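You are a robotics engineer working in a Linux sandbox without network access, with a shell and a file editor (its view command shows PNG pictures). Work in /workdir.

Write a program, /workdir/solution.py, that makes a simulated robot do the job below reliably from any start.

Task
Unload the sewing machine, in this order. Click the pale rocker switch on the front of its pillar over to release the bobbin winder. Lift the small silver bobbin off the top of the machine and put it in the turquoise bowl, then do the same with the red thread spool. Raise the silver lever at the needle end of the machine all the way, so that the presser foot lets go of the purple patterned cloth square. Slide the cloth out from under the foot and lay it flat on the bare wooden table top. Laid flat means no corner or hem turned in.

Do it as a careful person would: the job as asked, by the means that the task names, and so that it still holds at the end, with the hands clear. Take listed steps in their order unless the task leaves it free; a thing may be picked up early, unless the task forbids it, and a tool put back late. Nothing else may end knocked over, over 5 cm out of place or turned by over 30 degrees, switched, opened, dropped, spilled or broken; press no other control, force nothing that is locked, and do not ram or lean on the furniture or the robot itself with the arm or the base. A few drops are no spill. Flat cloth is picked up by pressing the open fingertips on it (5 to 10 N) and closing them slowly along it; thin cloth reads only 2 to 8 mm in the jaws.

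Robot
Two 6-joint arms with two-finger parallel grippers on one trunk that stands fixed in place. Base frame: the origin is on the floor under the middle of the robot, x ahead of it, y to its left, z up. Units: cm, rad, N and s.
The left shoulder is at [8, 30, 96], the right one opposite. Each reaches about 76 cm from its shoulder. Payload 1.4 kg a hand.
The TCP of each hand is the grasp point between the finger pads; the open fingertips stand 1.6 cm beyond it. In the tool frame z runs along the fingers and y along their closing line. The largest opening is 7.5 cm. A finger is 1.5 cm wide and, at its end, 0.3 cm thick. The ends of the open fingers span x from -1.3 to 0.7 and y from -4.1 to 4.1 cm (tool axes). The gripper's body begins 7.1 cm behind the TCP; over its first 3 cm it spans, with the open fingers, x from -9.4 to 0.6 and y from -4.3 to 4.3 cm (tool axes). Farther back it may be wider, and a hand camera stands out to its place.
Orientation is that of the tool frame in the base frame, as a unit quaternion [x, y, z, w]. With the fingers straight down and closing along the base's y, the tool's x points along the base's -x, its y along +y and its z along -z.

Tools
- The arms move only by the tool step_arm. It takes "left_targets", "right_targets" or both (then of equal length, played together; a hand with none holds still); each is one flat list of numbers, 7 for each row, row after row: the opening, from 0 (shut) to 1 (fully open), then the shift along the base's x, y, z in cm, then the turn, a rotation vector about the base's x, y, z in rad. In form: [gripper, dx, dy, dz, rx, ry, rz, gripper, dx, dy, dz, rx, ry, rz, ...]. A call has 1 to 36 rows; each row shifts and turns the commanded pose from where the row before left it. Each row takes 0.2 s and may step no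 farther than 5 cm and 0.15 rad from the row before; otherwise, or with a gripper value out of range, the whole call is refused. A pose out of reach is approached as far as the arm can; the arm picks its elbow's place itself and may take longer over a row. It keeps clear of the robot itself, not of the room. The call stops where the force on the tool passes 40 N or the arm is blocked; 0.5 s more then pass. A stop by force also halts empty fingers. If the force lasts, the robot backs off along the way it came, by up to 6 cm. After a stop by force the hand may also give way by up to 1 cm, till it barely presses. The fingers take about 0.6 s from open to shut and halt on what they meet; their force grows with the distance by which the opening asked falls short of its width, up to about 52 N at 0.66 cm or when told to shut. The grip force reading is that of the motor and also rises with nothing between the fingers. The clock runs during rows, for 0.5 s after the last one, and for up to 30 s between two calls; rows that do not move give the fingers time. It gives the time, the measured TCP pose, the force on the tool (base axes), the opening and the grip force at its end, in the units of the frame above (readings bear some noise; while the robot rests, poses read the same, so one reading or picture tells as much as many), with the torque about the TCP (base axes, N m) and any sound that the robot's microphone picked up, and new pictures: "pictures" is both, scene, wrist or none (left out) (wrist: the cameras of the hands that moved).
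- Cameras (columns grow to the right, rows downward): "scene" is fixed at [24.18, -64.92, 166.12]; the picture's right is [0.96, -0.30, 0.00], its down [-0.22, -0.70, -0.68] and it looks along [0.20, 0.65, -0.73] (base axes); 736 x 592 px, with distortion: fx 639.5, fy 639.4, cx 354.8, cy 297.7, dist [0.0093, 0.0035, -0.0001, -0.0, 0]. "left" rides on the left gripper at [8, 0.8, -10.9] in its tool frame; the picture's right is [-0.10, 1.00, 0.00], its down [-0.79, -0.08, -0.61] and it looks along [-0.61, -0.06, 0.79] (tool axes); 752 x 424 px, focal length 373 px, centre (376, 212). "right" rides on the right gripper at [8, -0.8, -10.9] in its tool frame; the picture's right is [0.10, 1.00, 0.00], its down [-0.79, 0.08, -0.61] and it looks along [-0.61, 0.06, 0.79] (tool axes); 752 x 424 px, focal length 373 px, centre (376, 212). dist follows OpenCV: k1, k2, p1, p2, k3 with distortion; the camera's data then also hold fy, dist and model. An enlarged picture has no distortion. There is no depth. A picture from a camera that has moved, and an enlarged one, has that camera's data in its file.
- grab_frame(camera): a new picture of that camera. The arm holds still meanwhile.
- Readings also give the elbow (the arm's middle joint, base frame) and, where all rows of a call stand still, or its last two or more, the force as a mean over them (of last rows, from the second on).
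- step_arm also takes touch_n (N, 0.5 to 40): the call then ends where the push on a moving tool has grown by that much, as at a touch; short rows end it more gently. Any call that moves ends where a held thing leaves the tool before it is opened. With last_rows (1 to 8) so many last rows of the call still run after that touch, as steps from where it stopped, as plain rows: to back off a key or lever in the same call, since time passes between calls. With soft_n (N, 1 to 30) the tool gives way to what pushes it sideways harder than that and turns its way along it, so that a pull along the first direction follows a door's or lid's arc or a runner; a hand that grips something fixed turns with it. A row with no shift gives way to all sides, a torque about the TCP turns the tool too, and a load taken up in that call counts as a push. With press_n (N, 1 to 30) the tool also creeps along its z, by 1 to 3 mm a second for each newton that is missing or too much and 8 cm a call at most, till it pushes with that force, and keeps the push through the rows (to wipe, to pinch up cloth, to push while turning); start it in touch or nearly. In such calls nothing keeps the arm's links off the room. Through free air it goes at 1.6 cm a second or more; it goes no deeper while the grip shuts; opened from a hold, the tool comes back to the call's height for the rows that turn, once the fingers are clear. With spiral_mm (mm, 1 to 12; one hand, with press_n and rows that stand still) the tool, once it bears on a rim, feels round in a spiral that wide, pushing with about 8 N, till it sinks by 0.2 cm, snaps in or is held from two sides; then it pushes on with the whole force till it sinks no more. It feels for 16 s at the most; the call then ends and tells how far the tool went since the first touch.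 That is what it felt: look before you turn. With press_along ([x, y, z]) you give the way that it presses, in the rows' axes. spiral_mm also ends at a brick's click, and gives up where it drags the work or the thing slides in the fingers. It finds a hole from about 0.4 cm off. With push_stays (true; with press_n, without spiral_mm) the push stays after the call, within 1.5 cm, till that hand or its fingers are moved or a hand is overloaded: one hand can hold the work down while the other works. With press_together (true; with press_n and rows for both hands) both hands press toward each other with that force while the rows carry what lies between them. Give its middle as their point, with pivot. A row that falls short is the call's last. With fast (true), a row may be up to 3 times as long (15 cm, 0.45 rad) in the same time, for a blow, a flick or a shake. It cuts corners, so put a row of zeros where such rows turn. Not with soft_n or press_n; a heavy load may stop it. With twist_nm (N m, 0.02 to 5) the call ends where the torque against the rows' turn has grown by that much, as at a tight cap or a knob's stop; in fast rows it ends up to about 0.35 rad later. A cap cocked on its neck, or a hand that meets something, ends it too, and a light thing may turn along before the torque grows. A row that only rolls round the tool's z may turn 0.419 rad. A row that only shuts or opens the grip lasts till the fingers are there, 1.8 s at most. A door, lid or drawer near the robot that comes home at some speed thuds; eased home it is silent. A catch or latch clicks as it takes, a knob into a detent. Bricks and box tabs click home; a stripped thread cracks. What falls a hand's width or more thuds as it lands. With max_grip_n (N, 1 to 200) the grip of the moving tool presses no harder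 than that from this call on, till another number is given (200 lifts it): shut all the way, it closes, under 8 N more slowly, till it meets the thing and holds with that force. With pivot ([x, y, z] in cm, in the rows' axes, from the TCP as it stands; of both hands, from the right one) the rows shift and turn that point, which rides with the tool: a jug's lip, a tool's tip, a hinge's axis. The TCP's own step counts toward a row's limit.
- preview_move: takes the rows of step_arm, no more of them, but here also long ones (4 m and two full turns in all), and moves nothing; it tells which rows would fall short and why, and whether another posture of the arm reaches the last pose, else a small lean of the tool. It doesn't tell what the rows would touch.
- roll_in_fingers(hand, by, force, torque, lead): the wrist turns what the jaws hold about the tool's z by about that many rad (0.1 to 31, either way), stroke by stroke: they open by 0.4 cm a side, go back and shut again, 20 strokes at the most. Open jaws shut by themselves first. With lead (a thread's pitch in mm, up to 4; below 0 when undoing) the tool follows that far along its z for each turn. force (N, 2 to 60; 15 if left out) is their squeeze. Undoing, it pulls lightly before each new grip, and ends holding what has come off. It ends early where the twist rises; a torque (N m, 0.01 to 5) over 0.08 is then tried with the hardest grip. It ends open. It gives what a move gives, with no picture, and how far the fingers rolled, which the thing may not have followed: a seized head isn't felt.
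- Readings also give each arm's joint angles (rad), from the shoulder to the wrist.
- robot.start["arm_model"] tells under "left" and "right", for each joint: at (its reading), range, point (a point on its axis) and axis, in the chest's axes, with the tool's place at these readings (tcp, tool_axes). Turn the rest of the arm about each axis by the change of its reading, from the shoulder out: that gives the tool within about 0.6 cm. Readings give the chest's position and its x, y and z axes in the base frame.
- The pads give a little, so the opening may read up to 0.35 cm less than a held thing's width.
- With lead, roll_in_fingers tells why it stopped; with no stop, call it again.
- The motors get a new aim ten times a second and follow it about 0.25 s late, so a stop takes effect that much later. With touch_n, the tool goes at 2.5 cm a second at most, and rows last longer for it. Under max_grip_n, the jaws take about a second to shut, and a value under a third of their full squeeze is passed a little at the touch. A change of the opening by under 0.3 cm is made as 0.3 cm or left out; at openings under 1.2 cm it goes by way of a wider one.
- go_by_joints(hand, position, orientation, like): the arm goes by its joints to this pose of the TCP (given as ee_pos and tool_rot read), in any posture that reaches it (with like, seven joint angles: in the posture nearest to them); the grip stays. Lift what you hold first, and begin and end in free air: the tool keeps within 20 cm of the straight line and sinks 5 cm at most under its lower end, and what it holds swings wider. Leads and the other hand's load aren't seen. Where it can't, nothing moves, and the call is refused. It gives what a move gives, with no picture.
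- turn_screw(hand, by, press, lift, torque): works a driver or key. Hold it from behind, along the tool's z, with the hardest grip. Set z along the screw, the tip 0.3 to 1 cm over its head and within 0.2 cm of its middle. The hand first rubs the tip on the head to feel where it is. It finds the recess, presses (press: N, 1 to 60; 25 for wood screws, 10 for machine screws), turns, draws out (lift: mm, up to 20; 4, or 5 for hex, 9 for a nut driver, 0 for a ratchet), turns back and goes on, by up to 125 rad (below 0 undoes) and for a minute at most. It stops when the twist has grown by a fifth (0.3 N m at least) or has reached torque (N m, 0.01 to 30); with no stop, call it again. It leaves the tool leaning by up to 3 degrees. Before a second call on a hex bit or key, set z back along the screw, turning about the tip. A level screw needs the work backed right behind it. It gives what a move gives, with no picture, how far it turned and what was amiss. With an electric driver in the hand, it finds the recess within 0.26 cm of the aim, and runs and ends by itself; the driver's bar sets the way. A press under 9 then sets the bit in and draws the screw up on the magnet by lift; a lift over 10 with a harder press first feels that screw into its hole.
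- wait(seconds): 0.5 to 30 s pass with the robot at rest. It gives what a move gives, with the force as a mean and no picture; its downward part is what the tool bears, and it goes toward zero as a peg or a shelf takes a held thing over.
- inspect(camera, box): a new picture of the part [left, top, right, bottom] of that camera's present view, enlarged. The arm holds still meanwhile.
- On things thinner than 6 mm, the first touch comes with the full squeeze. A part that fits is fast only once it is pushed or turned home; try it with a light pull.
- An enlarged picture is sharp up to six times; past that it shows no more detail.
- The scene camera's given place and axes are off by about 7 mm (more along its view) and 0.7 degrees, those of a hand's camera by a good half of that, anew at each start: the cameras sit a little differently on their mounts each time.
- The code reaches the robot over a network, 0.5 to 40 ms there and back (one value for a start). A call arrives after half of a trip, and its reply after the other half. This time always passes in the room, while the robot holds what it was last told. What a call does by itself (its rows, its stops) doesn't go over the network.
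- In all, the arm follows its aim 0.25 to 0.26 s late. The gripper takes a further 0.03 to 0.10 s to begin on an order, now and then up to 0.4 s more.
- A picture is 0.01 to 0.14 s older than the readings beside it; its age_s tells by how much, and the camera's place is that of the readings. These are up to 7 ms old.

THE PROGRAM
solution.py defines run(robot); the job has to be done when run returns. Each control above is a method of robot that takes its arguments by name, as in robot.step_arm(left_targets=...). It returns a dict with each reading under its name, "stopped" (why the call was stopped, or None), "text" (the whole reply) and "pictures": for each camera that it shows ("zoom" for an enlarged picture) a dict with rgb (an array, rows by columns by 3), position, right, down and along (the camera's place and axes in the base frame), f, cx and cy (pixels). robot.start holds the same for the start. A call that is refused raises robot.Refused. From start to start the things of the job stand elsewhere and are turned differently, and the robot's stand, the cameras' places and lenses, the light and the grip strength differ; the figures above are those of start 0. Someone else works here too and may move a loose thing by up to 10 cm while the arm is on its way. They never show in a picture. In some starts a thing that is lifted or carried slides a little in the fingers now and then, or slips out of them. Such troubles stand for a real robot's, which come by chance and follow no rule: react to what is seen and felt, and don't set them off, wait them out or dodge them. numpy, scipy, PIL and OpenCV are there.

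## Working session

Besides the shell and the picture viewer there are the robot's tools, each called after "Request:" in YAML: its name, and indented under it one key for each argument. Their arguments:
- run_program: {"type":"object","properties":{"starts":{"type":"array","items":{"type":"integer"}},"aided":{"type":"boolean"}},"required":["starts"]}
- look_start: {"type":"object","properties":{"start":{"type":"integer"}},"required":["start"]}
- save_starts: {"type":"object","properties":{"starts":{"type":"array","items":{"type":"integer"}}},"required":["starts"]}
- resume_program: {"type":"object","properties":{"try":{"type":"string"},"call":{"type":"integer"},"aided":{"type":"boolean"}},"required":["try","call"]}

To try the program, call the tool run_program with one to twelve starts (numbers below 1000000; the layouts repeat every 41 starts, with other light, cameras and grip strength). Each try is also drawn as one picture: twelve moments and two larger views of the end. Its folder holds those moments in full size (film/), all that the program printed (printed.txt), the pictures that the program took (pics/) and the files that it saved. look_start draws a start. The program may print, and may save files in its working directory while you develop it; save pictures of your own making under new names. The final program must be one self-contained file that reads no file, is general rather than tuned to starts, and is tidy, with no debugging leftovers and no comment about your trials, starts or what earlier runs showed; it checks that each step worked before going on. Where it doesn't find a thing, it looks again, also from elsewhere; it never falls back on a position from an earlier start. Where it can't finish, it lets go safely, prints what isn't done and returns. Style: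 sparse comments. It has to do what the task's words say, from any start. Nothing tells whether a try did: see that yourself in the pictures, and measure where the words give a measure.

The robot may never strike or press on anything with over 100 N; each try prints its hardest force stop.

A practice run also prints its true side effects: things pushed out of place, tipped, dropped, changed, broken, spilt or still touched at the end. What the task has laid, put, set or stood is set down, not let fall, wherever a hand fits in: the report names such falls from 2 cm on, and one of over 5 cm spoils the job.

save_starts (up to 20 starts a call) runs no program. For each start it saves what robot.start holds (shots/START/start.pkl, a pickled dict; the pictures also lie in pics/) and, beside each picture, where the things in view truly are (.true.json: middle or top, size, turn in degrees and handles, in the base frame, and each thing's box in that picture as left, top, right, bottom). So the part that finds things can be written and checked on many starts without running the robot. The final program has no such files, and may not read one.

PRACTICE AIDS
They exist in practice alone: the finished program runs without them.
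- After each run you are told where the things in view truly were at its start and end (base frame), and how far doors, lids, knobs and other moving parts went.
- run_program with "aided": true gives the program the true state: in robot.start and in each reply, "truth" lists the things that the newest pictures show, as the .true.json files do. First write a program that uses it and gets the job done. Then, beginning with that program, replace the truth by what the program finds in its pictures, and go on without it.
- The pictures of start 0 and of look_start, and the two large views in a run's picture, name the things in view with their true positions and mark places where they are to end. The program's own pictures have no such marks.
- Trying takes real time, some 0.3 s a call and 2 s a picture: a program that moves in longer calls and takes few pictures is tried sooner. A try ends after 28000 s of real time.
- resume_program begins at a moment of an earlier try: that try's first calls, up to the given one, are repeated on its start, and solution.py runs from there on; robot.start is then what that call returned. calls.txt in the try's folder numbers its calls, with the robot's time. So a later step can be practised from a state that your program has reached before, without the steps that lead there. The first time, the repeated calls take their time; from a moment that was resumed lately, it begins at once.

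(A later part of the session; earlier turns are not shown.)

```bash
cd /workdir && md5sum solution.py dev/final_c.py && ls runs | tail -14 && for d in runs/071_*; do echo "== $d"; cat $d/printed.txt; done; ls runs/071_start250001 runs/071_start250001/pics | head -80
```

```text
7209d663781f559734f3fee5b401571b  solution.py
7209d663781f559734f3fee5b401571b  dev/final_c.py
069_start931714
070_start629664
071_start123457
071_start19364
071_start250001
071_start333331
071_start444449
071_start502
071_start555557
071_start65537
071_start666679
071_start777781
071_start7781
071_start999983
== runs/071_start123457
== runs/071_start19364
== runs/071_start250001
== runs/071_start333331
== runs/071_start444449
== runs/071_start502
== runs/071_start555557
== runs/071_start65537
== runs/071_start666679
== runs/071_start777781
== runs/071_start7781
== runs/071_start999983
runs/071_start250001:
calls.txt
film
film.png
pics
printed.txt
solution.py

runs/071_start250001/pics:
000_left.json
000_left.png
000_right.json
000_right.png
000_scene.json
000_scene.png
005_right.json
005_right.png
007_right.json
007_right.png
008_scene.json
008_scene.png
012_right.json
012_right.png
014_right.json
014_right.png
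015_right.json
015_right.png
018_right.json
018_right.png
020_right.json
020_right.png
023_right.json
023_right.png
025_right.json
025_right.png
030_right.json
030_right.png
032_right.json
032_right.png
042_right.json
042_right.png
045_right.json
045_right.png
047_right.json
047_right.png
049_right.json
049_right.png
057_right.json
057_right.png
059_right.json
059_right.png
061_right.json
061_right.png
065_right.json
065_right.png
068_right.json
068_right.png
071_right.json
071_right.png
073_right.json
073_right.png
076_right.json
076_right.png
084_right.json
084_right.png
086_right.json
086_right.png
088_right.json
088_right.png
092_right.json
092_right.png
096_right.json
096_right.png
098_right.json
098_right.png
102_right.json
102_right.png
116_right.json
116_right.png
121_left.json
```

```bash
cd /workdir && cat src/c_job.py
```

```text
# ----------------------------------------------------------------- the job

BARE_TABLE = np.array([-32.0, -6.0, 0.0])
OVER_TABLE = pose(facing(-25, 68), BARE_TABLE + [-1, -4, 17])
REST = {'left': pose(facing(-80, 70), [27, 34, 106]), 'right': pose(facing(-130, 70), [26, -50, 104])}


class Bobbin:
    name, width, length, lying = 'bobbin', 2.0, 1.15, 0.9
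    grasp, on_tool, opening, within = BOBBIN_CUP + Z * 0.35, np.array([0.7, 0, 0.3]), 3.6, 0.2
    held, below, ahead = box([-0.2, -1.2, -1], [1.8, 1.2, 1.6]), 1.9, 1.3
    truth = 'bobbin'  #DEV

    @staticmethod
    def shows(darkness, _):
        return darkness > 0.4


class Spool:
    name, width, length, lying = 'spool', 2.85, 4.25, 1.5
    grasp, on_tool, opening, within = SPOOL_CUP + Z * 0.8, np.array([0.7, 0, 0.2]), 5.5, 0.35
    held, below, ahead = box([-2.2, -1.7, -1.6], [3.2, 1.7, 2]), 2.7, -0.4
    truth = 'red thread spool'  #DEV

    @staticmethod
    def shows(_, warm_area):
        return warm_area > 6


class Job:
    def __init__(self, robot):
        self.robot = robot
        self.left, self.right = Hand(robot, 'left'), Hand(robot, 'right')
        self.tilt, self.lever, self.on_top = ROCKER_TILT, LEVER_DOWN, {'spool', 'bobbin'}
        self.bowl, self.cloth, self.pinches, self.spreads = None, FOOT, 0, 0

    @property
    def parts(self):
        loose = spool_shape() * ('spool' in self.on_top) + bobbin_shape() * ('bobbin' in self.on_top)
        return BODY + rocker_shape(self.tilt) + lever_shape(self.lever) + loose

    def scene(self):
        view = View(self.robot.grab_frame(camera='scene')['pictures']['scene'])
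        view.free[view.cover(self.left.silhouette() + self.right.silhouette())] = 0
        return view

    def first_views(self):
        """Pictures of the room from one place after another, each with how far its camera may be tilted."""
        for hand in (self.left, self.right):
            hand.move(shift(Z * 11) @ hand.tool, REST[hand.side], within=1.5)
        self.right.calibrate()
        yield self.scene(), 0.8
        for swing in (-70, -110):
            self.right.move(pose(facing(swing, 70), [28, -20, 104]), within=1.5)
            yield self.scene(), 0.8
            yield self.right.picture(), 2.5

    def find_machine(self):
        best = 0.45
        for view, tilt in self.first_views():
            machine, support = find_machine(view, self.parts, tilt)
            dlog('machine', None if machine is None else machine[:3, 3], 'q', support)  #DEV
            dev_save(view, 'scene', self.parts if machine is not None else ())  #DEV
            if support > best:
                best, found, self.bowl = support, machine, find_bowl(view, self.parts)
            if best > 0.65:
                break
        if best == 0.45:
            raise Unfinished('it is in none of the pictures')
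        self.left.machine = self.right.machine = found
        return True

    def face_machine(self):
        def overview(swing, pitch):
            return [pose(facing(swing, pitch), [5, -19, 24])]
        self.right.move(*overview(*self.right.choose([(-15, 35), (-25, 35), (-15, 50), (0, 60)], overview)), within=1.5)

    def take_bearings(self):
        hand = self.right
        self.face_machine()
        hand.calibrate()
        if not hand.look(self.parts).fitted:
            return False
        self.before = self.survey(), self.bowl
        return self.bowl is not None

    def survey(self, held=()):
        """Pictures from above of the table round the machine; the bowl is placed anew by them."""
        hand, views = self.right, []
        if not held:
            hand.opening = FULL_WIDTH
        for point in ([22, -10, 0], [-20, -10, 0], [4, -14, 0]):
            swing = hand.bearing(point)
            hand.watch(point, 42, [(swing / 2, 100), (swing, 100), (swing / 2, 90), (swing, 90), (swing, 80)])
            views.append(hand.look(self.parts, held))
            bowl = find_bowl(views[-1], self.parts)
            dlog('  bowl', bowl)  #DEV
            if bowl is not None:
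                self.bowl = bowl
        return views

    def click_rocker(self):
        hand, face = self.right, ROCKER + [0, -0.8, 1.1]
        axes = facing(0.5 * hand.bearing(face), 0)
        far, near, through = (placed(axes, face - axes[:, 2] * gap, TIP) for gap in (4, 0.8, -0.4))
        if 'click' not in hand.heard:
            hand.opening = 0
            hand.move(shift([-2, -6, 1]) @ far, far)
            hand.look(self.parts)
            if not hand.guide(near, self.parts, 0.2):
                return False
            hand.travel(through, pace=0.4, free=False)
            for force in (4, 7, 10, 13, 17, 21, 26, 32):
                if 'click' in hand.heard or hand.lean(axes[:, 2] * force):
                    break
            hand.lean(np.zeros(3))
        hand.move(far)
        if 'click' in hand.heard:
            self.tilt = -ROCKER_TILT
        return self.tilt < 0

    def unload(self, thing):
        if self.right.holding:
            return self.put_in_bowl(thing)
        if thing.name in self.on_top:
            return self.lift_off(thing) and self.put_in_bowl(thing)
        self.right.move(self.way_into_bowl(thing)[0], within=1.5)
        return self.sees_in_bowl(thing) or (self.pick_up(thing) and self.put_in_bowl(thing))

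    def lift_off(self, thing):
        hand = self.right

        def poses(swing, pitch, deep):
            axes, grasp = facing(swing, pitch), thing.grasp + Z * max(0, -0.012 * pitch)
            return [placed(axes, grasp + Z * up, thing.on_tool + Z * (deep + back))
                    for up, back in ((1, 7), (1, 3), (0.8, 0), (0, 0))]
        options = [(-20, 5, 0), (-28, 0, 0), (-28, -5, 0), (-30, -5, 0.4),
                   (-32, -10, 0.4), (-32, -10, 0.7), (-32, -15, 0.8)]
        far, near, above, around = poses(*hand.choose(options, poses, 0.17))
        hand.opening = thing.opening
        hand.move(shift([0, -5, 0]) @ far, far, within=1.0)
        hand.look(self.parts)
        if not (hand.guide(near, self.parts, 0.3) and hand.guide(above, self.parts, 0.25)):
            hand.move(far)
            return False
        for _ in range(4):
            hand.guide(around, self.parts, thing.within)
            width = hand.grip(0, max_grip_n=25)
            if abs(width - thing.width) < 0.35:
                break
            hand.grip(thing.opening)
            around = shift(Z * (0.2 if width > thing.width else -0.2)) @ around
        else:
            self.on_top.discard(thing.name)
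            hand.move(above, far)
            return False
        hand.holding = 0.5
        dev_state(self, 'gripped')  #DEV
        for force in (2, 4, 6, 8, 11, 15, 20):
            hand.lean(Z * force, steady=force > 2)
            if hand.tool[2, 3] > around[2, 3] + 2.2:
                break
        hand.unwind()
        self.on_top.discard(thing.name)
        dev_truth(self, thing.truth)  #DEV
        hand.travel(pose(facing(-20, 10), [around[0, 3] - 3, -11, 30]))
        return True

    def pick_up(self, thing):
        """Find a thing that has slipped by what has changed round the machine, and take it from above."""
        hand, (earlier, old_bowl) = self.right, self.before
        views, bowl = self.survey(), bowl_shape(self.bowl)
        hidden = [part.points for part in BODY[4:] + lever_shape(self.lever) + bowl_shape(old_bowl) + bowl]
        found = [find_fallen(*pair, thing.lying, hidden) for pair in zip(views, earlier) if pair[0].fitted]
        strength, spot = max(found, key=lambda item: item[0], default=(0, None))
        dlog('  FALLEN', found)  #DEV
        dev_truth(self, thing.truth, 'turquoise bowl')  #DEV
        if strength < 0.13:
            self.on_top.add(thing.name)  # it may have dropped back on its pin
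            return False
        hand.opening, swing = max(thing.width, thing.length) + 2.6, hand.bearing(spot)

        def poses(swing, pitch):
            axes = facing(swing, pitch)
            return [placed(axes, spot + Z * up - axes[:, 2] * back, TIP + X * 0.15)
                    for up, back in ((5, 6), (2, 2), (0.35, 0))]
        options = [(swing + more, pitch) for more in (0, 25, -25, 50, -50, 75, -75) for pitch in (70, 85, 55, 45)]
        far, near, around = poses(*hand.choose(options, poses, 0.05, OBSTACLES + bowl))
        hand.move(far, within=1.5)
        hand.guide(near, self.parts, 0.4, 2, bowl)
        hand.guide(around, self.parts, 0.25, 3, bowl)
        width = hand.grip(0, max_grip_n=25)
        if min(abs(width - thing.width), abs(width - thing.length)) < 0.17:
            hand.holding = 0.5
        else:
            hand.grip(min(width + 3, FULL_WIDTH))
        hand.travel(near, far)
        return hand.holding > 0

    def way_into_bowl(self, thing):
        """Poses from above the bowl down to where the thing lies on its floor."""
        def poses(swing, pitch):
            axes, ahead = facing(swing, pitch), facing(swing, 0)[:, 2]
            stages = (BOWL_HEIGHT + 6, -3), (BOWL_HEIGHT + 2.5, 0), (BOWL_FLOOR + thing.below, thing.ahead)
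            return [pose(axes, self.bowl + Z * up + ahead * on) for up, on in stages]
        swing = self.right.bearing(self.bowl)
        return poses(*self.right.choose([(swing, pitch) for pitch in (70, 60, 50, 45)], poses))

    def put_in_bowl(self, thing):
        hand, held, way = self.right, [thing.held], self.way_into_bowl(thing)
        hand.move(way[0], within=1.5)
        for stage in range(3):
            if stage:
                hand.travel(way[stage], pace=1.5, free=stage == 1)
            view, last = hand.look(self.parts, held, bowl_shape(self.bowl)), self.bowl
            bowl = find_bowl(view, self.parts) if stage < 2 else None
            dlog('  bowl', bowl)  #DEV
            self.bowl = last if bowl is None else bowl
            if norm(self.bowl - last) > 2 or not shows_bowl(view, self.bowl):
                hand.travel(shift(Z * max(1, BOWL_HEIGHT + 6 - hand.tool[2, 3])) @ hand.tool)
                if bowl is None:
                    self.survey(held)
                return False
            way = shift(self.bowl - last) @ way
        hand.release(hand.width + 1.2)
        hand.move(way[1], way[0], within=1.5)
        dev_truth(self, thing.truth, 'turquoise bowl')  #DEV
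        return self.sees_in_bowl(thing)

    def sees_in_bowl(self, thing):
        view = self.right.look(self.parts, (), bowl_shape(self.bowl))
        bowl = find_bowl(view, self.parts)
        dlog('  bowl after', bowl)  #DEV
        self.bowl = self.bowl if bowl is None else bowl
        dlog('  CONTENTS', bowl_contents(view, self.bowl))  #DEV
        return shows_bowl(view, self.bowl) and thing.shows(*bowl_contents(view, self.bowl))

    def raise_lever(self):
        """Grip the rod from the front left, clear of the tension knob, and roll it up to its stop."""
        hand = self.right

        def holding(ahead, angle, back=0.0):
            across = np.cross(ahead, lever_axis(angle))
            across /= norm(across)
            axes = np.c_[np.cross(across, ahead), across, ahead]
            return placed(axes, LEVER + 3.4 * lever_axis(angle), Z * (0.6 + back))

        def poses(swing, pitch):
            stages = (self.lever, 6), (self.lever, 2.5), (self.lever, 0), (-4, 0), (0, 5)
            return [holding(facing(swing, pitch)[:, 2], *stage) for stage in stages]
        far, near, around, _, _ = poses(*hand.choose([(-38, 3), (-38, 0), (-35, 5), (-35, 0)], poses, 0.12))
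        hand.opening = 3.0
        if norm(hand.error(far)[0]) > 10:
            hand.travel(pose(facing(-25, 25, 20), [-12, -18, 19]), shift([0, -4, 2]) @ far)
        hand.move(far, within=1.0)
        hand.look(self.parts)
        hand.guide(near, self.parts, 0.3)
        hand.guide(around, self.parts, 0.25)
        held, angle = abs(hand.grip(0, max_grip_n=40) - LEVER_THICK) < 0.35, self.lever
        dev_state(self, 'lever gripped')  #DEV
        for step in ([max(self.lever - 4, 4)] + [4] * 8) * held:
            arc = [holding(around[:3, 2], angle - part * step) for part in (0.25, 0.5, 0.75, 1)]
            stopped = hand.travel(*arc, pace=0.8, free=False)
            angle, before = np.degrees(np.arctan(-hand.tool[0, 1] / hand.tool[2, 1])), angle
            held = hand.width > 0.5
            dlog('   angle', angle, 'M', hand.machine[:3, :3].T @ hand.reply['right_moment'])  #DEV
            if stopped or not held or angle > before - (2.5 if angle < -1.5 else 1.3):
                break
        hand.grip(3.0)
        if held and angle < 8:
            hand.travel(shift(Z * 1.3) @ holding(around[:3, 2], 0), pace=0.5, free=False)
            hand.lean(Z * 3)
            hand.lean(np.zeros(3))
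            angle = 0
        self.lever = np.clip(angle, 0, LEVER_DOWN)
        hand.travel(shift(Z * 0.5) @ holding(around[:3, 2], self.lever, 5), pace=1.5)
        self.lever = find_lever(hand.look(self.parts), self.lever)
        dlog('  LEVER', self.lever)  #DEV
        dev_truth(self, 'presser foot lever', 'presser foot')  #DEV
        if self.lever == 0:
            self.park(hand)
        return self.lever == 0

    def park(self, hand):
        tool = hand.tool
        hand.move(pose(facing(-25, 35), [tool[0, 3], tool[1, 3] - 8, 24]), hand.placing(REST[hand.side]), within=1.5)

    def see_cloth(self):
        """Points all over the cloth, from a view that shows enough of it to judge by."""
        hand = self.left
        hand.opening = FULL_WIDTH
        for swing, elsewhere in ((-30, [-24, -4, 2]), (-10, [-36, -8, 0]), (-45, FOOT),
                                 (0, [-24, -12, 0]), (-20, FOOT), (-30, FOOT)):
            hand.watch(self.cloth, 39, [(swing + more, pitch) for pitch in (85, 75, 65, 55) for more in (0, -15)])
            if len(hand.shots) < 4:
                hand.calibrate()
                hand.grip(FULL_WIDTH)
            view = hand.look(self.parts)
            cloth = find_cloth(view) if view.fitted else None
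            watched, self.cloth = self.cloth, elsewhere if cloth is None else cloth.mean(0)
            if cloth is None or norm(self.cloth - watched) > 5:
                continue
            dlog('  WHOLE', view.shows_all_round(cloth))  #DEV
            if view.shows_all_round(cloth) or on_machine(cloth) or lies_flat(cloth):
                c = corners_of(cloth)  #DEV
                dev_save(view, 'cloth', marks=np.r_[c, [pinch_spot(cloth)]])  #DEV
                dlog('  CLOTH', c.round(1).tolist(), 'sides', norm(c - np.roll(c, 1, 0), axis=1), 'spot', pinch_spot(cloth))  #DEV
                return cloth
        raise Unfinished('the cloth is not to be seen')

    def lay_cloth(self):
        if not self.left.shots:
            self.left.calibrate()
        cloth = self.see_cloth()
        dev_truth(self, 'unsewn pot holder')  #DEV
        if on_machine(cloth):
            self.draw_cloth(cloth)
        elif lies_flat(cloth):
            hand = self.left
            hand.move(hand.placing(REST[hand.side]), within=1.5)
            return True
        else:
            self.spread_cloth(cloth)
        return False

    def take_cloth(self, grasp):
        """Set the fingertips on the cloth and pinch it, a little harder each time."""
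        hand, back = self.left, -grasp[:3, 2]
        hand.move(shift(Z * 4 + back * 5) @ grasp, shift(Z * 2 + back * 2) @ grasp)
        hand.look(self.parts)
        hand.guide(shift(Z) @ grasp, self.parts, 0.3, 3)
        if norm(hand.error(shift(Z) @ grasp)[0]) > 0.8:
            return False
        hand.travel(grasp, free=False)
        self.pinches += 1
        return hand.stroke(min(7 + self.pinches, 10), hand.opening, 0) > 0.1

    def carry_cloth(self, cloth, grasp, *path):
        """Take the cloth along the poses and spread the pinch out at the last."""
        hand = self.left
        held = self.take_cloth(grasp)
        dev_state(self, 'pinched')  #DEV
        for target in path:
            if not held or hand.travel(target, pace=1.0, free=False):
                break
            held, self.cloth = hand.width > 0.1, cloth.mean(0) + (target - grasp)[:3, 3]
            dev_cloth(self)  #DEV
        else:
            hand.stroke(6, 1.3, 6.5)
        hand.release(max(hand.opening, 4.5))
        hand.travel(shift(Z * 3 - hand.tool[:3, 2] * 3) @ hand.tool, OVER_TABLE)

    def draw_cloth(self, cloth):
        """Draw the cloth down onto the table by its front left corner."""
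        hand, spot = self.left, pinch_spot(cloth)
        hand.opening = 4.0
        start = hand.choose([(-50, pitch) for pitch in ((50, 40, 35, 30, 25, 22) if spot[2] > 4 else (58, 65, 75, 50))],
                            lambda *angles: [placed(facing(*angles), spot, TOE)], 0.12, OBSTACLES[2:])
        goal = np.array([np.clip(spot[0] - 6, -41, -37), -7, 0])

        def path(*end):
            for way, turned in ((0.33, 0.15), (0.55, 0.55), (0.76, 0.85), (1, 1)):
                place = spot + way * (goal - spot)
                place[2] = np.interp(place[0], [goal[0], -32, -27, -22.5], [0.9, 1.8, 4.0, 6.5])
                yield placed(facing(*np.add(start, turned * np.subtract(end, start))), place, TOE)
        end = hand.choose([(swing, pitch) for swing in (-75, -65, -50) for pitch in (58, 65, 75, 85)],
                          lambda *angles: list(path(*angles)))
        self.carry_cloth(cloth, placed(facing(*start), spot, TOE), *path(*end))

    def spread_cloth(self, cloth):
        """Lift the cloth by the middle of a hem, so that it hangs open, and lay it down again."""
        hand, hems = self.left, whole_hems(cloth)
        hand.opening, first, self.spreads = 3.5, self.spreads % 2, self.spreads + 1

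        def poses(hem, pitch):
            middle, out = hems[hem]
            spot, swing = middle - 2.3 * out, (np.degrees(np.arctan2(out[1], out[0])) + 150) % 180 - 150
            places = spot, spot + Z * 7, BARE_TABLE - 5 * out + Z * 12, BARE_TABLE + 5.5 * out + Z * 0.9
            return [placed(facing(swing, pitch), place, TOE) for place in places]
        options = [(hem, pitch) for hem in (first, 1 - first, 2) for pitch in (70, 80, 90, 60)]
        dlog('  HEMS', hems)  #DEV
        hand.travel(OVER_TABLE)
        self.carry_cloth(cloth, *poses(*hand.choose(options, poses, 0.06, OBSTACLES)))

    def persist(self, step, *args):
        """Try a step again until it has been seen to work."""
        blocks = 0
        for _ in range(10):
            try:
                if step(*args):
                    return
                dlog('RETRY')  #DEV
            except Slipped:
                dlog('SLIPPED')  #DEV
                continue
            except Blocked:
                dlog('BLOCKED')  #DEV
                for hand in (self.left, self.right):
                    if hand.reply['stopped']:
                        hand.back_off()
                blocks += 1
                if blocks > 1:
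                    raise Unfinished('something is in the way')
        raise Unfinished('it failed again and again')

    def let_go(self):
        """Set down what is still held, away from the bowl, and take the hands clear."""
        hand = self.right
        if hand.holding:
            spot = max(np.array([[-15, -16, 2.2], [2, -16, 2.2]]), key=lambda place: norm(place - self.bowl))
            axes, hand.holding = facing(hand.bearing(spot), 55), 0.0
            if not hand.travel(pose(axes, spot + Z * 10), free=False):
                hand.travel(pose(axes, spot), pace=1.5, free=False)
        for hand in (self.left, self.right):
            if hand.clearance([hand.tool], BODY + lever_shape(self.lever)) < 4:
                hand.release(min(hand.width + 1.5, FULL_WIDTH))
                hand.back_off()


def run(robot):
    job = Job(robot)
    steps = [('find the sewing machine', job.find_machine),
             ('find the bowl', job.take_bearings),
             ('click the rocker switch', job.click_rocker),
             ('put the bobbin in the bowl', job.unload, Bobbin),
             ('put the spool in the bowl', job.unload, Spool),
             ('raise the lever', job.raise_lever),
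             ('lay the cloth on the table', job.lay_cloth)]
    steps = steps[dev_start(job):]  #DEV
    try:
        while steps:
            job.persist(*steps[0][1:])
            steps.pop(0)
            dev_state(job, str(7 - len(steps)))  #DEV
    except Exception as reason:
        dlog(__import__('traceback').format_exc())  #DEV
        print('Could not %s: %s.' % (steps[0][0], reason))
        print('Not done: %s.' % ', '.join(step[0] for step in steps))
        job.let_go()
```

```bash
cd /workdir && cat src/b_hand.py
```

```text
# ------------------------------------------------------------------ moving

FULL_WIDTH = 7.5
TIP, TOE = np.array([0.0, 0.0, 1.5]), np.array([0.66, 0.0, 1.4])
TRUNK, SHOULDER_RADIUS = Part('plain', box([-20, -40, 0], [17, 40, 85.3])), 6.0
BACK_OF_TABLE = Part('plain', box([-58, 8.2, 0], [-30, 19.8, 15]))
OBSTACLES = BODY[1:3] + BODY[4:] + lever_shape(0) + [BACK_OF_TABLE]
STIFFNESS = np.array([80, 80, 80, 10, 10, 10])
JOINT_DOUBT = np.diag(np.radians([1, 1.5, 1.5, 2, 2, 2.5]) ** 2)
MACHINE_DOUBT, LOCAL_DOUBT = spread([2, 2, 1], [0.5, 0.5, 2]), spread(0.3, 0.6)


def facing(swing, pitch, roll=0):
    """Tool axes: fingers swung from the frame's y toward -x, pitched down and rolled, in degrees."""
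    level = np.array([-Z, -X, Y]).T
    return turn(Z * np.radians(swing)) @ turn(-X * np.radians(pitch)) @ level @ turn(Z * np.radians(roll))


def placed(axes, point, on_tool=(0, 0, 0)):
    return pose(axes, point - axes @ on_tool)


def between(start, end):
    return np.r_[end[:3, 3] - start[:3, 3], rotvec(end[:3, :3] @ start[:3, :3].T)]


def pieces(step, cm, rad):
    return int(max(norm(step[:3]) / cm, norm(step[3:]) / rad)) + 1


def rows_between(start, end):
    step = between(start, end)
    count = pieces(step, 4.9, 0.145)
    return [step / count] * count


class Arm:
    """The joint model, to tell what a hand can reach and to allow for friction."""

    def __init__(self, start, side):
        model, joints = start['arm_model'][side], [0, 1, 3, 4, 5, 6]
        chest = pose(np.array(start['chest axes']).T, start['chest position'])
        self.rest = np.array(model['at'])[joints]
        self.low, self.high = np.array(model['range'])[joints].T
        self.points = apply(chest, np.array(model['point'])[joints])
        self.axes = np.array(model['axis'])[joints] @ chest[:3, :3].T
        self.tool = chest @ pose(turn(rotvec(np.array(model['tool_axes']).T)), model['tcp'])
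        upper, lower = np.diff(self.points[1:4], axis=0)
        self.low[2] = self.rest[2] - np.arccos(upper @ lower / norm(upper) / norm(lower)) + 0.05

    def forward(self, angles):
        link, points, axes = np.eye(4), [], []
        for point, axis, spin in zip(self.points, self.axes, turn(self.axes * (angles - self.rest)[:, None])):
            points.append(apply(link, point))
            axes.append(link[:3, :3] @ axis)
            link = link @ pose(spin, point - spin @ point)
        return link @ self.tool, np.array(points), np.array(axes)

    def solve(self, target, angles):
        """The joint angles nearest to a pose, and by how much they miss it."""
        for _ in range(40):
            tool, points, axes = self.forward(angles)
            error = between(tool, target) * [1, 1, 1, 20, 20, 20]
            if norm(error) < 0.005:
                break
            gain = np.c_[np.cross(axes, tool[:3, 3] - points), 20 * axes].T
            step = np.linalg.solve(gain.T @ gain + np.eye(6), gain.T @ error)
            angles = np.clip(angles + step * min(1, 0.4 / np.abs(step).max()), self.low, self.high)
        return angles, norm(error)

    def slack(self, target):
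        """How far the joints stay from their ends at this pose in rad; below zero if out of reach."""
        angles, miss = self.solve(target, self.rest)
        if miss > 0.03:
            return -miss / 20
        return min(np.min((angles - self.low) * [1, 1, 0.4, 1, 1, 1]), np.min(self.high - angles))

    def give(self, angles, force):
        """How far each joint yields in rad when the fingertips push with that force."""
        tool, points, axes = self.forward(angles)
        return np.cross(axes, apply(tool, TIP) - points) @ force / 100 / STIFFNESS

    def friction(self, place):
        """How far each joint trails its command in rad; at the shoulder that grows with the reach."""
        return np.array([3.3, 0.18 * norm((place - self.points[1])[:2]), 7, 7, 3.3, 4.5]) / 1000


class Hand:
    """One hand, moved in the machine's frame, with what its camera has shown of its true pose."""

    def __init__(self, robot, side):
        self.robot, self.side, self.arm = robot, side, Arm(robot.start, side)
        self.lag, self.slid, self.give, self.stickiness = np.zeros(6), np.zeros(6), np.zeros(6), np.ones(6)
        self.note(robot.start)
        self.mount = self.given_mount = inv(self.reading) @ View(robot.start['pictures'][side]).given
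        self.machine, self.looked, self.shots = np.eye(4), self.reading, []
        self.faults, self.doubt = np.zeros(18), block_diag(JOINT_DOUBT, MACHINE_DOUBT, LOCAL_DOUBT)
        self.opening, self.holding, self.heard = FULL_WIDTH, 0.0, ''

    def note(self, reply):
        self.reply = reply
        axes = Rotation.from_quat(reply[self.side + '_tool_rot']).as_matrix()
        self.reading = pose(axes, reply[self.side + '_ee_pos'])
        self.width = reply[self.side + '_grip_width']
        self.angles = self.arm.solve(self.reading, np.delete(reply[self.side + '_joint angles'], 2))[0]

    def effects(self, angles):
        """How the tool's pose is changed by the faults: offsets of the joints and of the machine, and a local rest."""
        tool, points, axes = self.arm.forward(angles)
        inward = inv(self.machine)
        place, points, axes = apply(inward, tool[:3, 3]), apply(inward, points), axes @ self.machine[:3, :3]
        whole = np.eye(6)
        whole[:3, 3:] = np.cross(np.eye(3), place).T
        return np.c_[np.c_[np.cross(axes, place - points), axes].T, whole, np.eye(6)]

    def placing(self, reading, angles=None):
        read = inv(self.machine) @ reading
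        return nudge(read, self.effects(self.angles if angles is None else angles) @ self.faults, read[:3, 3])

    def as_read(self, target, angles=None):
        change = self.effects(self.angles if angles is None else angles) @ self.faults
        return self.machine @ nudge(target, -change, target[:3, 3])

    @property
    def tool(self):
        return self.placing(self.reading)

    def slack(self, *targets):
        """The least room at these poses, from the joints' ends and from the robot's own body."""
        poses = [self.as_read(target) for target in targets]
        points = np.concatenate([apply(target, hand_points(FULL_WIDTH)) for target in poses])
        room = min(TRUNK.distance(points).min(), norm(points - self.arm.points[1], axis=1).min() - SHOULDER_RADIUS)
        return min(room / 10, *map(self.arm.slack, poses))

    def clearance(self, targets, obstacles):
        shapes = hand_points(self.opening), hand_points(1)
        points = np.concatenate([apply(target, shape) for target in targets for shape in shapes])
        return min(part.distance(points).min() for part in obstacles)

    def choose(self, options, poses, enough=0.15, obstacles=()):
        """The first option whose poses are well within reach and clear of the obstacles, else the best one."""
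        rated = []
        for option in options:
            targets = poses(*option)
            room = self.clearance(targets, obstacles) / 10 if obstacles else 1
            rated.append((min(room, self.slack(*targets)), option))
            if rated[-1][0] > enough:
                break
        room, option = max(rated, key=lambda item: item[0])
        dlog('  chose %.2f' % room, np.round(option, 1))  #DEV
        if room < -0.05:
            raise Unfinished('the hand cannot get there')
        return option

    def watch(self, point, distance, angles):
        """Go to where the camera has the point in plain view, ahead of the fingers and past the trunk."""
        def poses(swing, pitch):
            return [placed(facing(swing, pitch), point, apply(self.mount, distance * (Z - 0.25 * Y)))]

        def past_trunk(target):
            line = np.linspace((self.machine @ target @ self.mount)[:3, 3], apply(self.machine, point) - 9.5 * X)
            return min(TRUNK.distance(line).min(), 2.5) if self.slack(target) > 0 else -99
        angles = angles + [(self.bearing(point), pitch) for pitch in (70, 60, 50, 42)]
        rooms = [past_trunk(*poses(*option)) for option in angles]
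        angles = [option for option, room in zip(angles, rooms) if room > max(rooms) - 0.7]
        self.move(*poses(*self.choose(angles, poses, 0.2, OBSTACLES)), within=2.0)

    def bearing(self, point):
        """The swing at which the fingers point straight away from the shoulder."""
        away = point - apply(inv(self.machine), self.arm.points[0])
        return np.degrees(np.arctan2(-away[0], away[1]))

    def error(self, target):
        tool = self.tool
        return target[:3, 3] - tool[:3, 3], np.degrees(norm(rotvec(target[:3, :3] @ tool[:3, :3].T)))

    def play(self, steps, openings=None, **options):
        openings = np.full(len(steps), self.opening) if openings is None else openings
        rows = np.c_[openings / FULL_WIDTH, steps].ravel().tolist()
        self.note(self.robot.step_arm(**{self.side + '_targets': rows}, **options))
        dev_step(self, steps, options)  #DEV
        stopped = self.reply['stopped']
        self.heard += str(self.reply.get('heard') or '')
        if stopped:
            self.unwind()
        if self.holding and (self.width < self.holding or 'left the tool' in str(stopped)):
            self.holding = 0.0
            raise Slipped
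        return stopped

    def travel(self, *targets, pace=3.0, free=True, **options):
        """Go through the poses on straight lines, each joint led by its lag; in free air a stop is an error."""
        steps, last, angles, lag = [], self.tool, self.angles, self.lag
        aim = self.arm.forward(angles + lag)[0]
        for target in targets:
            way = between(last, target)
            count = pieces(way, pace, 0.1)
            for part in np.arange(1, count + 1)[:, None] / count * way:
                read = self.as_read(nudge(last, part, last[:3, 3]), angles)
                ahead, band = self.arm.solve(read, angles)[0], self.stickiness * self.arm.friction(read[:3, 3])
                angles, lag = ahead, np.clip(0.4 * lag + (ahead - angles) * band / 0.001, -band, band)
                aim, before = self.arm.forward(angles + lag)[0], aim
                steps += rows_between(before, aim)
            last = target
        steps += [np.zeros(6)] * 2
        for first in range(0, len(steps), 36):
            stopped = self.play(steps[first:first + 36], **options)
            if stopped and free:
                raise Blocked
            if stopped:
                return stopped
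        short = angles - self.angles
        if free:
            lesson = np.clip(short / band, -1, 1) * (lag - self.slid) / band * (np.abs(lag) > 0.9 * band)
            self.stickiness = np.clip(self.stickiness * (1 + [0.04, 0.12, 0.04, 0, 0, 0] * lesson), 0.6, 2.2)
        self.slid = np.where(np.abs(lag) > 0.9 * band, lag, self.slid)
        self.lag = np.clip(lag + short, -band, band) if free else lag + short
        dlog('      err', self.error(targets[-1])[0], 'dq', 1e3 * short.round(4), 'lag', (1e3 * self.lag).round(), self.stickiness[:3])  #DEV
        return None

    def lean(self, force, rows=4, steady=False):
        """Push with that force where the fingertips bear, leading the soft joints so that they don't skid."""
        force = self.machine[:3, :3] @ force
        last, self.give = self.give, self.arm.give(self.angles, force)
        aims = [self.arm.forward(self.angles + give)[0] for give in np.linspace(last, self.give, rows + 1)]
        steps = [row for start, end in zip(aims, aims[1:]) for row in rows_between(start, end)]
        options = dict(press_n=norm(force), press_along=list(force / norm(force))) if steady else {}
        return self.play(steps + [np.zeros(6)] * 2, **options)

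    def unwind(self):
        """Note that the hand has caught up with its command."""
        self.lag, self.give = np.zeros(6), np.zeros(6)

    def next_aim(self, goal, within):
        """Where to go to get nearer to the goal, or None if the hand is near enough."""
        gap, angle = self.error(goal)
        trimmed = self.trimmed(gap)
        if angle > 4 or norm(gap) > max(1.4, within) or norm(between(trimmed, goal)[:3]) > max(0.35, within):
            return goal
        return trimmed if norm(self.error(trimmed)[0]) > within else None

    def move(self, *targets, pace=3.0, within=0.6):
        """Travel, then make up for what the soft joints have left over."""
        if len(targets) > 1:
            self.travel(*targets, pace=pace)
        for _ in range(6):
            aim = self.next_aim(targets[-1], within)
            if aim is None:
                break
            self.travel(aim, pace=pace)
            if 'out of reach' in self.reply['text']:
                break

    def back_off(self):
        """Draw back from whatever the hand has run into."""
        tool = self.tool
        self.travel(shift(Z - 5 * tool[:3, 2]) @ tool, pace=1.5, free=False)

    def trimmed(self, gap):
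        """The pose shifted by about that much with the light joints, since the shoulder sticks and slips."""
        tool, points, axes = self.arm.forward(self.angles)
        gain = np.cross(axes, tool[:3, 3] - points).T
        damping = np.diag([20, 1e4, 18, 3, 4, 20]) ** 2
        change = np.linalg.solve(gain.T @ gain + damping, gain.T @ self.machine[:3, :3] @ gap)
        return self.placing(self.arm.forward(self.angles + change)[0])

    def grip(self, opening, **options):
        self.opening = opening
        self.play([np.zeros(6)] * 3, **options)
        return self.width

    def stroke(self, force, start, end):
        """Press the fingertips down and move them slowly from one opening to another."""
        for _ in range(3):
            self.lean(-Z * force)
            stopped = self.play([np.zeros(6)] * 14, np.r_[np.linspace(start, end, 12), end, end], max_grip_n=200)
            if not (stopped or 'out of reach' in self.reply['text']) or abs(self.width - end) < 0.8:
                break
            self.unwind()
            start = self.opening = self.width
        self.opening = end
        self.lean(np.zeros(3))
        return self.width

    def release(self, opening):
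        self.holding = 0.0
        self.grip(opening)

    def silhouette(self):
        """Solids round the arm's links and the hand, in the base frame."""
        points, cube = self.arm.forward(self.angles)[1], box([-4, -4, -4], [4, 4, 4], 2.5)
        links = [np.r_[a + cube, b + cube] for a, b in zip(points, points[1:])]
        return links + [apply(self.reading, hand_points(FULL_WIDTH))]

    def picture(self, held=()):
        view = View(self.robot.grab_frame(camera=self.side)['pictures'][self.side])
        side = max(4.6, self.width / 2 + 2.6)
        own = [part.points for part in finger_shapes(self.width)] + [box([-9, -side, -8], [0.9, side, -5.9])]
        view.free[view.cover(own + list(held), self.mount)] = 0
        view.frame = self.tool @ self.mount
        return view

    def look(self, parts, held=(), others=()):
        """A picture with its camera placed on the parts' outline; the hand's pose is set right by it."""
        kept = np.exp(-0.05 - norm(between(self.looked, self.reading) * [1, 1, 1, 20, 20, 20]) / 40)
        fade, effects = np.r_[np.ones(12), np.full(6, kept)], self.effects(self.angles)
        self.faults, self.doubt, self.looked = self.faults * fade, self.doubt * np.outer(fade, fade), self.reading
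        self.doubt[12:, 12:] += (1 - kept ** 2) * LOCAL_DOUBT
        view, tool, prior = self.picture(held), self.tool, effects @ self.doubt @ effects.T
        frame, support, left = fit([(view, parts)], view.frame, prior, tool[:3, 3], others)
        if support < 0.55:
            more = spread(0.8, 2)
            wider = fit([(view, parts)], view.frame, prior + more, tool[:3, 3], others)
            if wider[1] > max(support + 0.12, 0.45):
                frame, support, left = wider
                prior, self.doubt[12:, 12:] = prior + more, self.doubt[12:, 12:] + more
        change = between(tool, frame @ inv(self.mount))
        view.fitted = support > min(0.3 + 0.2 * norm(change[:3]), 0.55) and len(Edges(view, frame, parts, others)) > 40
        if view.fitted:
            gain = self.doubt @ effects.T @ inv(prior)
            self.faults += gain @ change
            self.doubt -= gain @ (prior - left) @ gain.T
            view.frame = frame
        view.support, view.prior = support, prior  #DEV
        dev_look(self, view, parts, support, tool)  #DEV
        return view

    def guide(self, target, parts, within=0.15, tries=5, others=()):
        """Move to a pose by sight; tells whether the hand was seen to be there."""
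        for _ in range(tries):
            self.move(target, pace=1.5, within=0.7 * within)
            if self.look(parts, (), others).fitted and self.next_aim(target, within) is None:
                return True
        return False

    def calibrate(self):
        """Find how the camera sits on the hand from the outline of the fingers, here and where it was done before."""
        for opening in (FULL_WIDTH, 2.5):
            self.grip(opening)
            view = View(self.robot.grab_frame(camera=self.side)['pictures'][self.side])
            view.free[320:] = 0
            self.shots.insert(0, (view, finger_shapes(self.width)))
        given, best = self.given_mount, (self.mount, 0.25)
        prior = spread(0.35, 0.3) + spread_along(given, 0.8)
        for first in range(len(self.shots)):
            found = fit(self.shots[first:] + self.shots[:first], given, prior, given[:3, 3])
            best = max(best, found, key=lambda item: item[1])
        mount, support = best[:2]  #DEV
        dev_mount(self, self.shots[:2], mount, support)  #DEV
        self.mount = best[0]
```

View /workdir/runs/071_start250001/film.png

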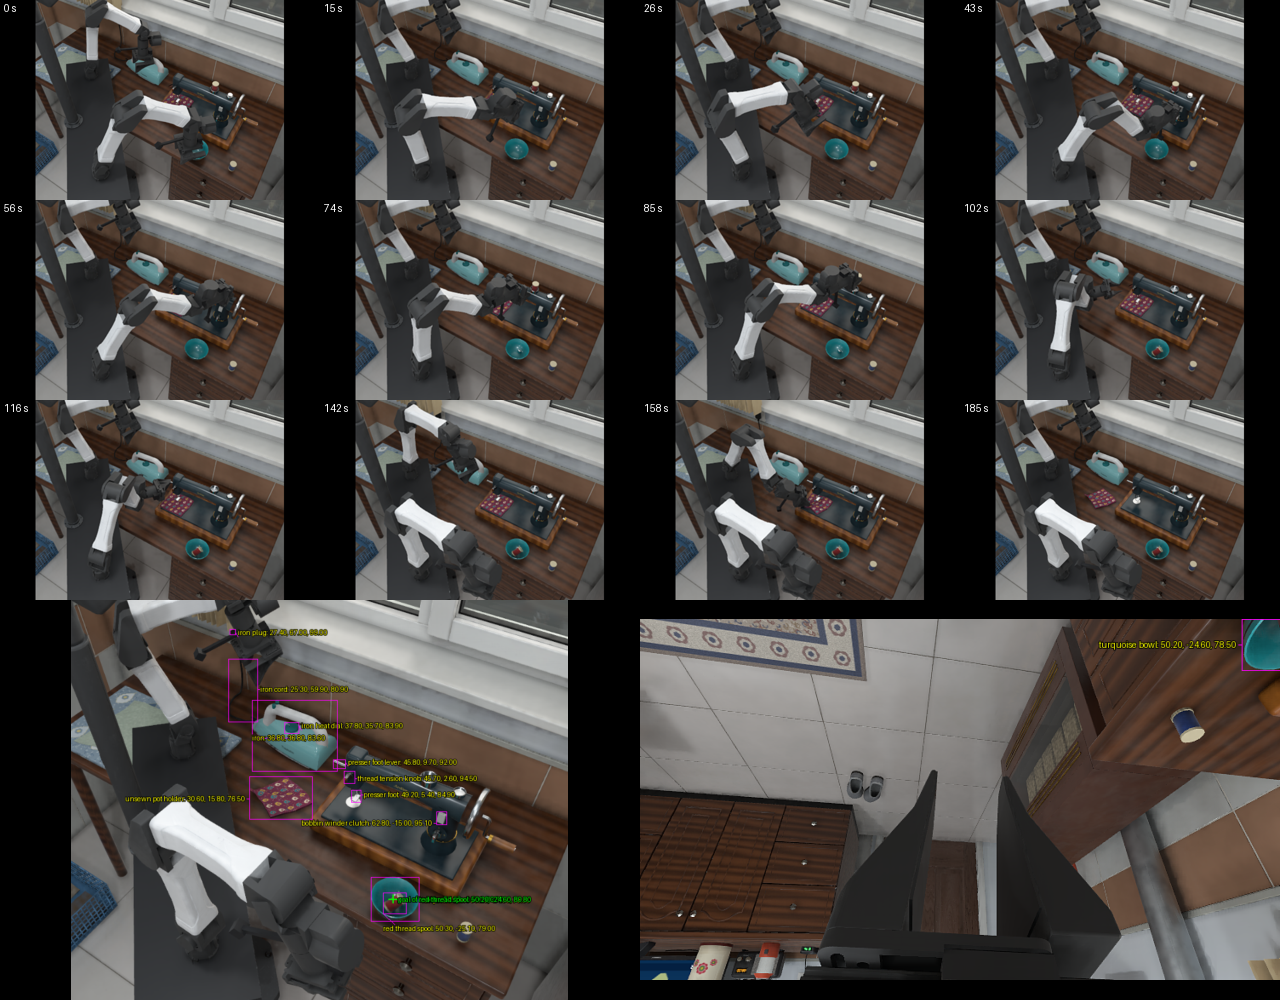

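```bash
cd /workdir && ls runs/071_start250001/pics | tail -24; ls runs/071_start250001/film; cat dev/t50.py; cat dev/t40.py; cat dev/t47.py
```

```text
096_right.json
096_right.png
098_right.json
098_right.png
102_right.json
102_right.png
116_right.json
116_right.png
121_left.json
121_left.png
123_left.json
123_left.png
127_left.json
127_left.png
129_left.json
129_left.png
131_left.json
131_left.png
133_left.json
133_left.png
136_left.json
136_left.png
154_left.json
154_left.png
00_0s.png
01_15s.png
02_26s.png
03_43s.png
04_56s.png
05_74s.png
06_85s.png
07_102s.png
08_116s.png
09_142s.png
10_158s.png
11_185s.png
from t40 import *
rows=[]
for run in sys.argv[1:]:
    fs=sorted(glob.glob(f'/workdir/runs/{run}/pics/*_right.png')); got=[]
    for f in fs:
        v=View(pic(f)); b=v.blobs(v.turquoise(),9,3000)
        if b:
            lo,hi=b[0].min(0),b[0].max(0); c=((lo+hi)/2).astype(int); r=int(max(hi-lo)/2*1.05)
            im=cv2.copyMakeBorder(gam(v.raw,0.75),300,300,300,300,0)[c[1]+300-r:c[1]+300+r,c[0]+300-r:c[0]+300+r]
            got.append(label(cv2.resize(im,(240,240),interpolation=cv2.INTER_CUBIC)[::-1,::-1],run[9:]+' '+f[-13:-10]))
    got=got[-6:]; rows.append(np.concatenate(got+[np.zeros_like(got[0])]*(6-len(got)),1))
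cv2.imwrite('/workdir/view/a.png',np.concatenate(rows)[...,::-1])
from lib import *
import json
def pic(f):
    j=json.load(open(f[:-4]+'.json')); j=j.get('camera',j) if isinstance(j.get('camera'),dict) else j
    j['rgb']=cv2.imread(f)[...,::-1].copy(); return j
PARTS=BODY+rocker_shape(-8)+lever_shape(0)
def seen(f,start):
    d,t=load(start%41); o,yaw=mframe(t); M=pose(turn(Z*yaw),np.r_[o,76])
    v=View(pic(f)); best=None
    for k in range(3):
        g=inv(M)@v.given if best is None else best[0]
        r=fit([(v,PARTS)],g,spread(2.5 if k==0 else 1,3.5 if k==0 else 1.5),g[:3,3])
        if best is None or r[1]>best[1]: best=r
    v.frame=best[0]; return v,best[1]
if __name__=='__main__':
    out={}
    for d in sorted(glob.glob('/workdir/runs/057_*')):
        s=int(d.split('start')[1]); fs=sorted(glob.glob(d+'/pics/*_left.png'))
        for f in ([fs[-1]] if s!=832 else [d+f'/pics/{n}_left.png' for n in (155,177,199,213,234,254)]):
            v,q=seen(f,s); c=find_cloth(v); out[f'{s}_{f[-12:-9]}']=c; k=corners_of(c); A=ConvexHull(k[:,:2]).volume
            print(s,f[-12:-9],'q%.2f'%q,'quad %.3f hull/quad %.3f'%(A/CLOTH_SIDE**2,ConvexHull(c[:,:2]).volume/A),norm(k-np.roll(k,1,0),axis=1))
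    pickle.dump(out,open('/workdir/dev/cloths.pkl','wb'))
from lib import *
ims=[]
for run in sys.argv[1:]:
    n=int(sorted(glob.glob(f'/workdir/runs/{run}/v*.pkl'))[-1][-7:-4]); v=rv(run,n)
    c=find_cloth(v); m=c.mean(0)
    g=np.stack(np.meshgrid(np.linspace(-11,11,500),np.linspace(11,-11,500),[0.7]),-1).reshape(500,500,3)+m*[1,1,0]
    im=cv2.remap(gam(v.raw,0.75),v.project(g).astype(np.float32),None,cv2.INTER_CUBIC)
    px=lambda p:((p[:,:2]-m[:2])*[1,-1]*500/22+250).round().astype(np.int32)
    cv2.polylines(im,[px(c[ConvexHull(c[:,:2]).vertices])],True,(0,255,0),1); cv2.polylines(im,[px(corners_of(c))],True,(255,255,0),1)
    ims.append(im)
cv2.imwrite('/workdir/view/a.png',np.concatenate(ims,1)[...,::-1])
```

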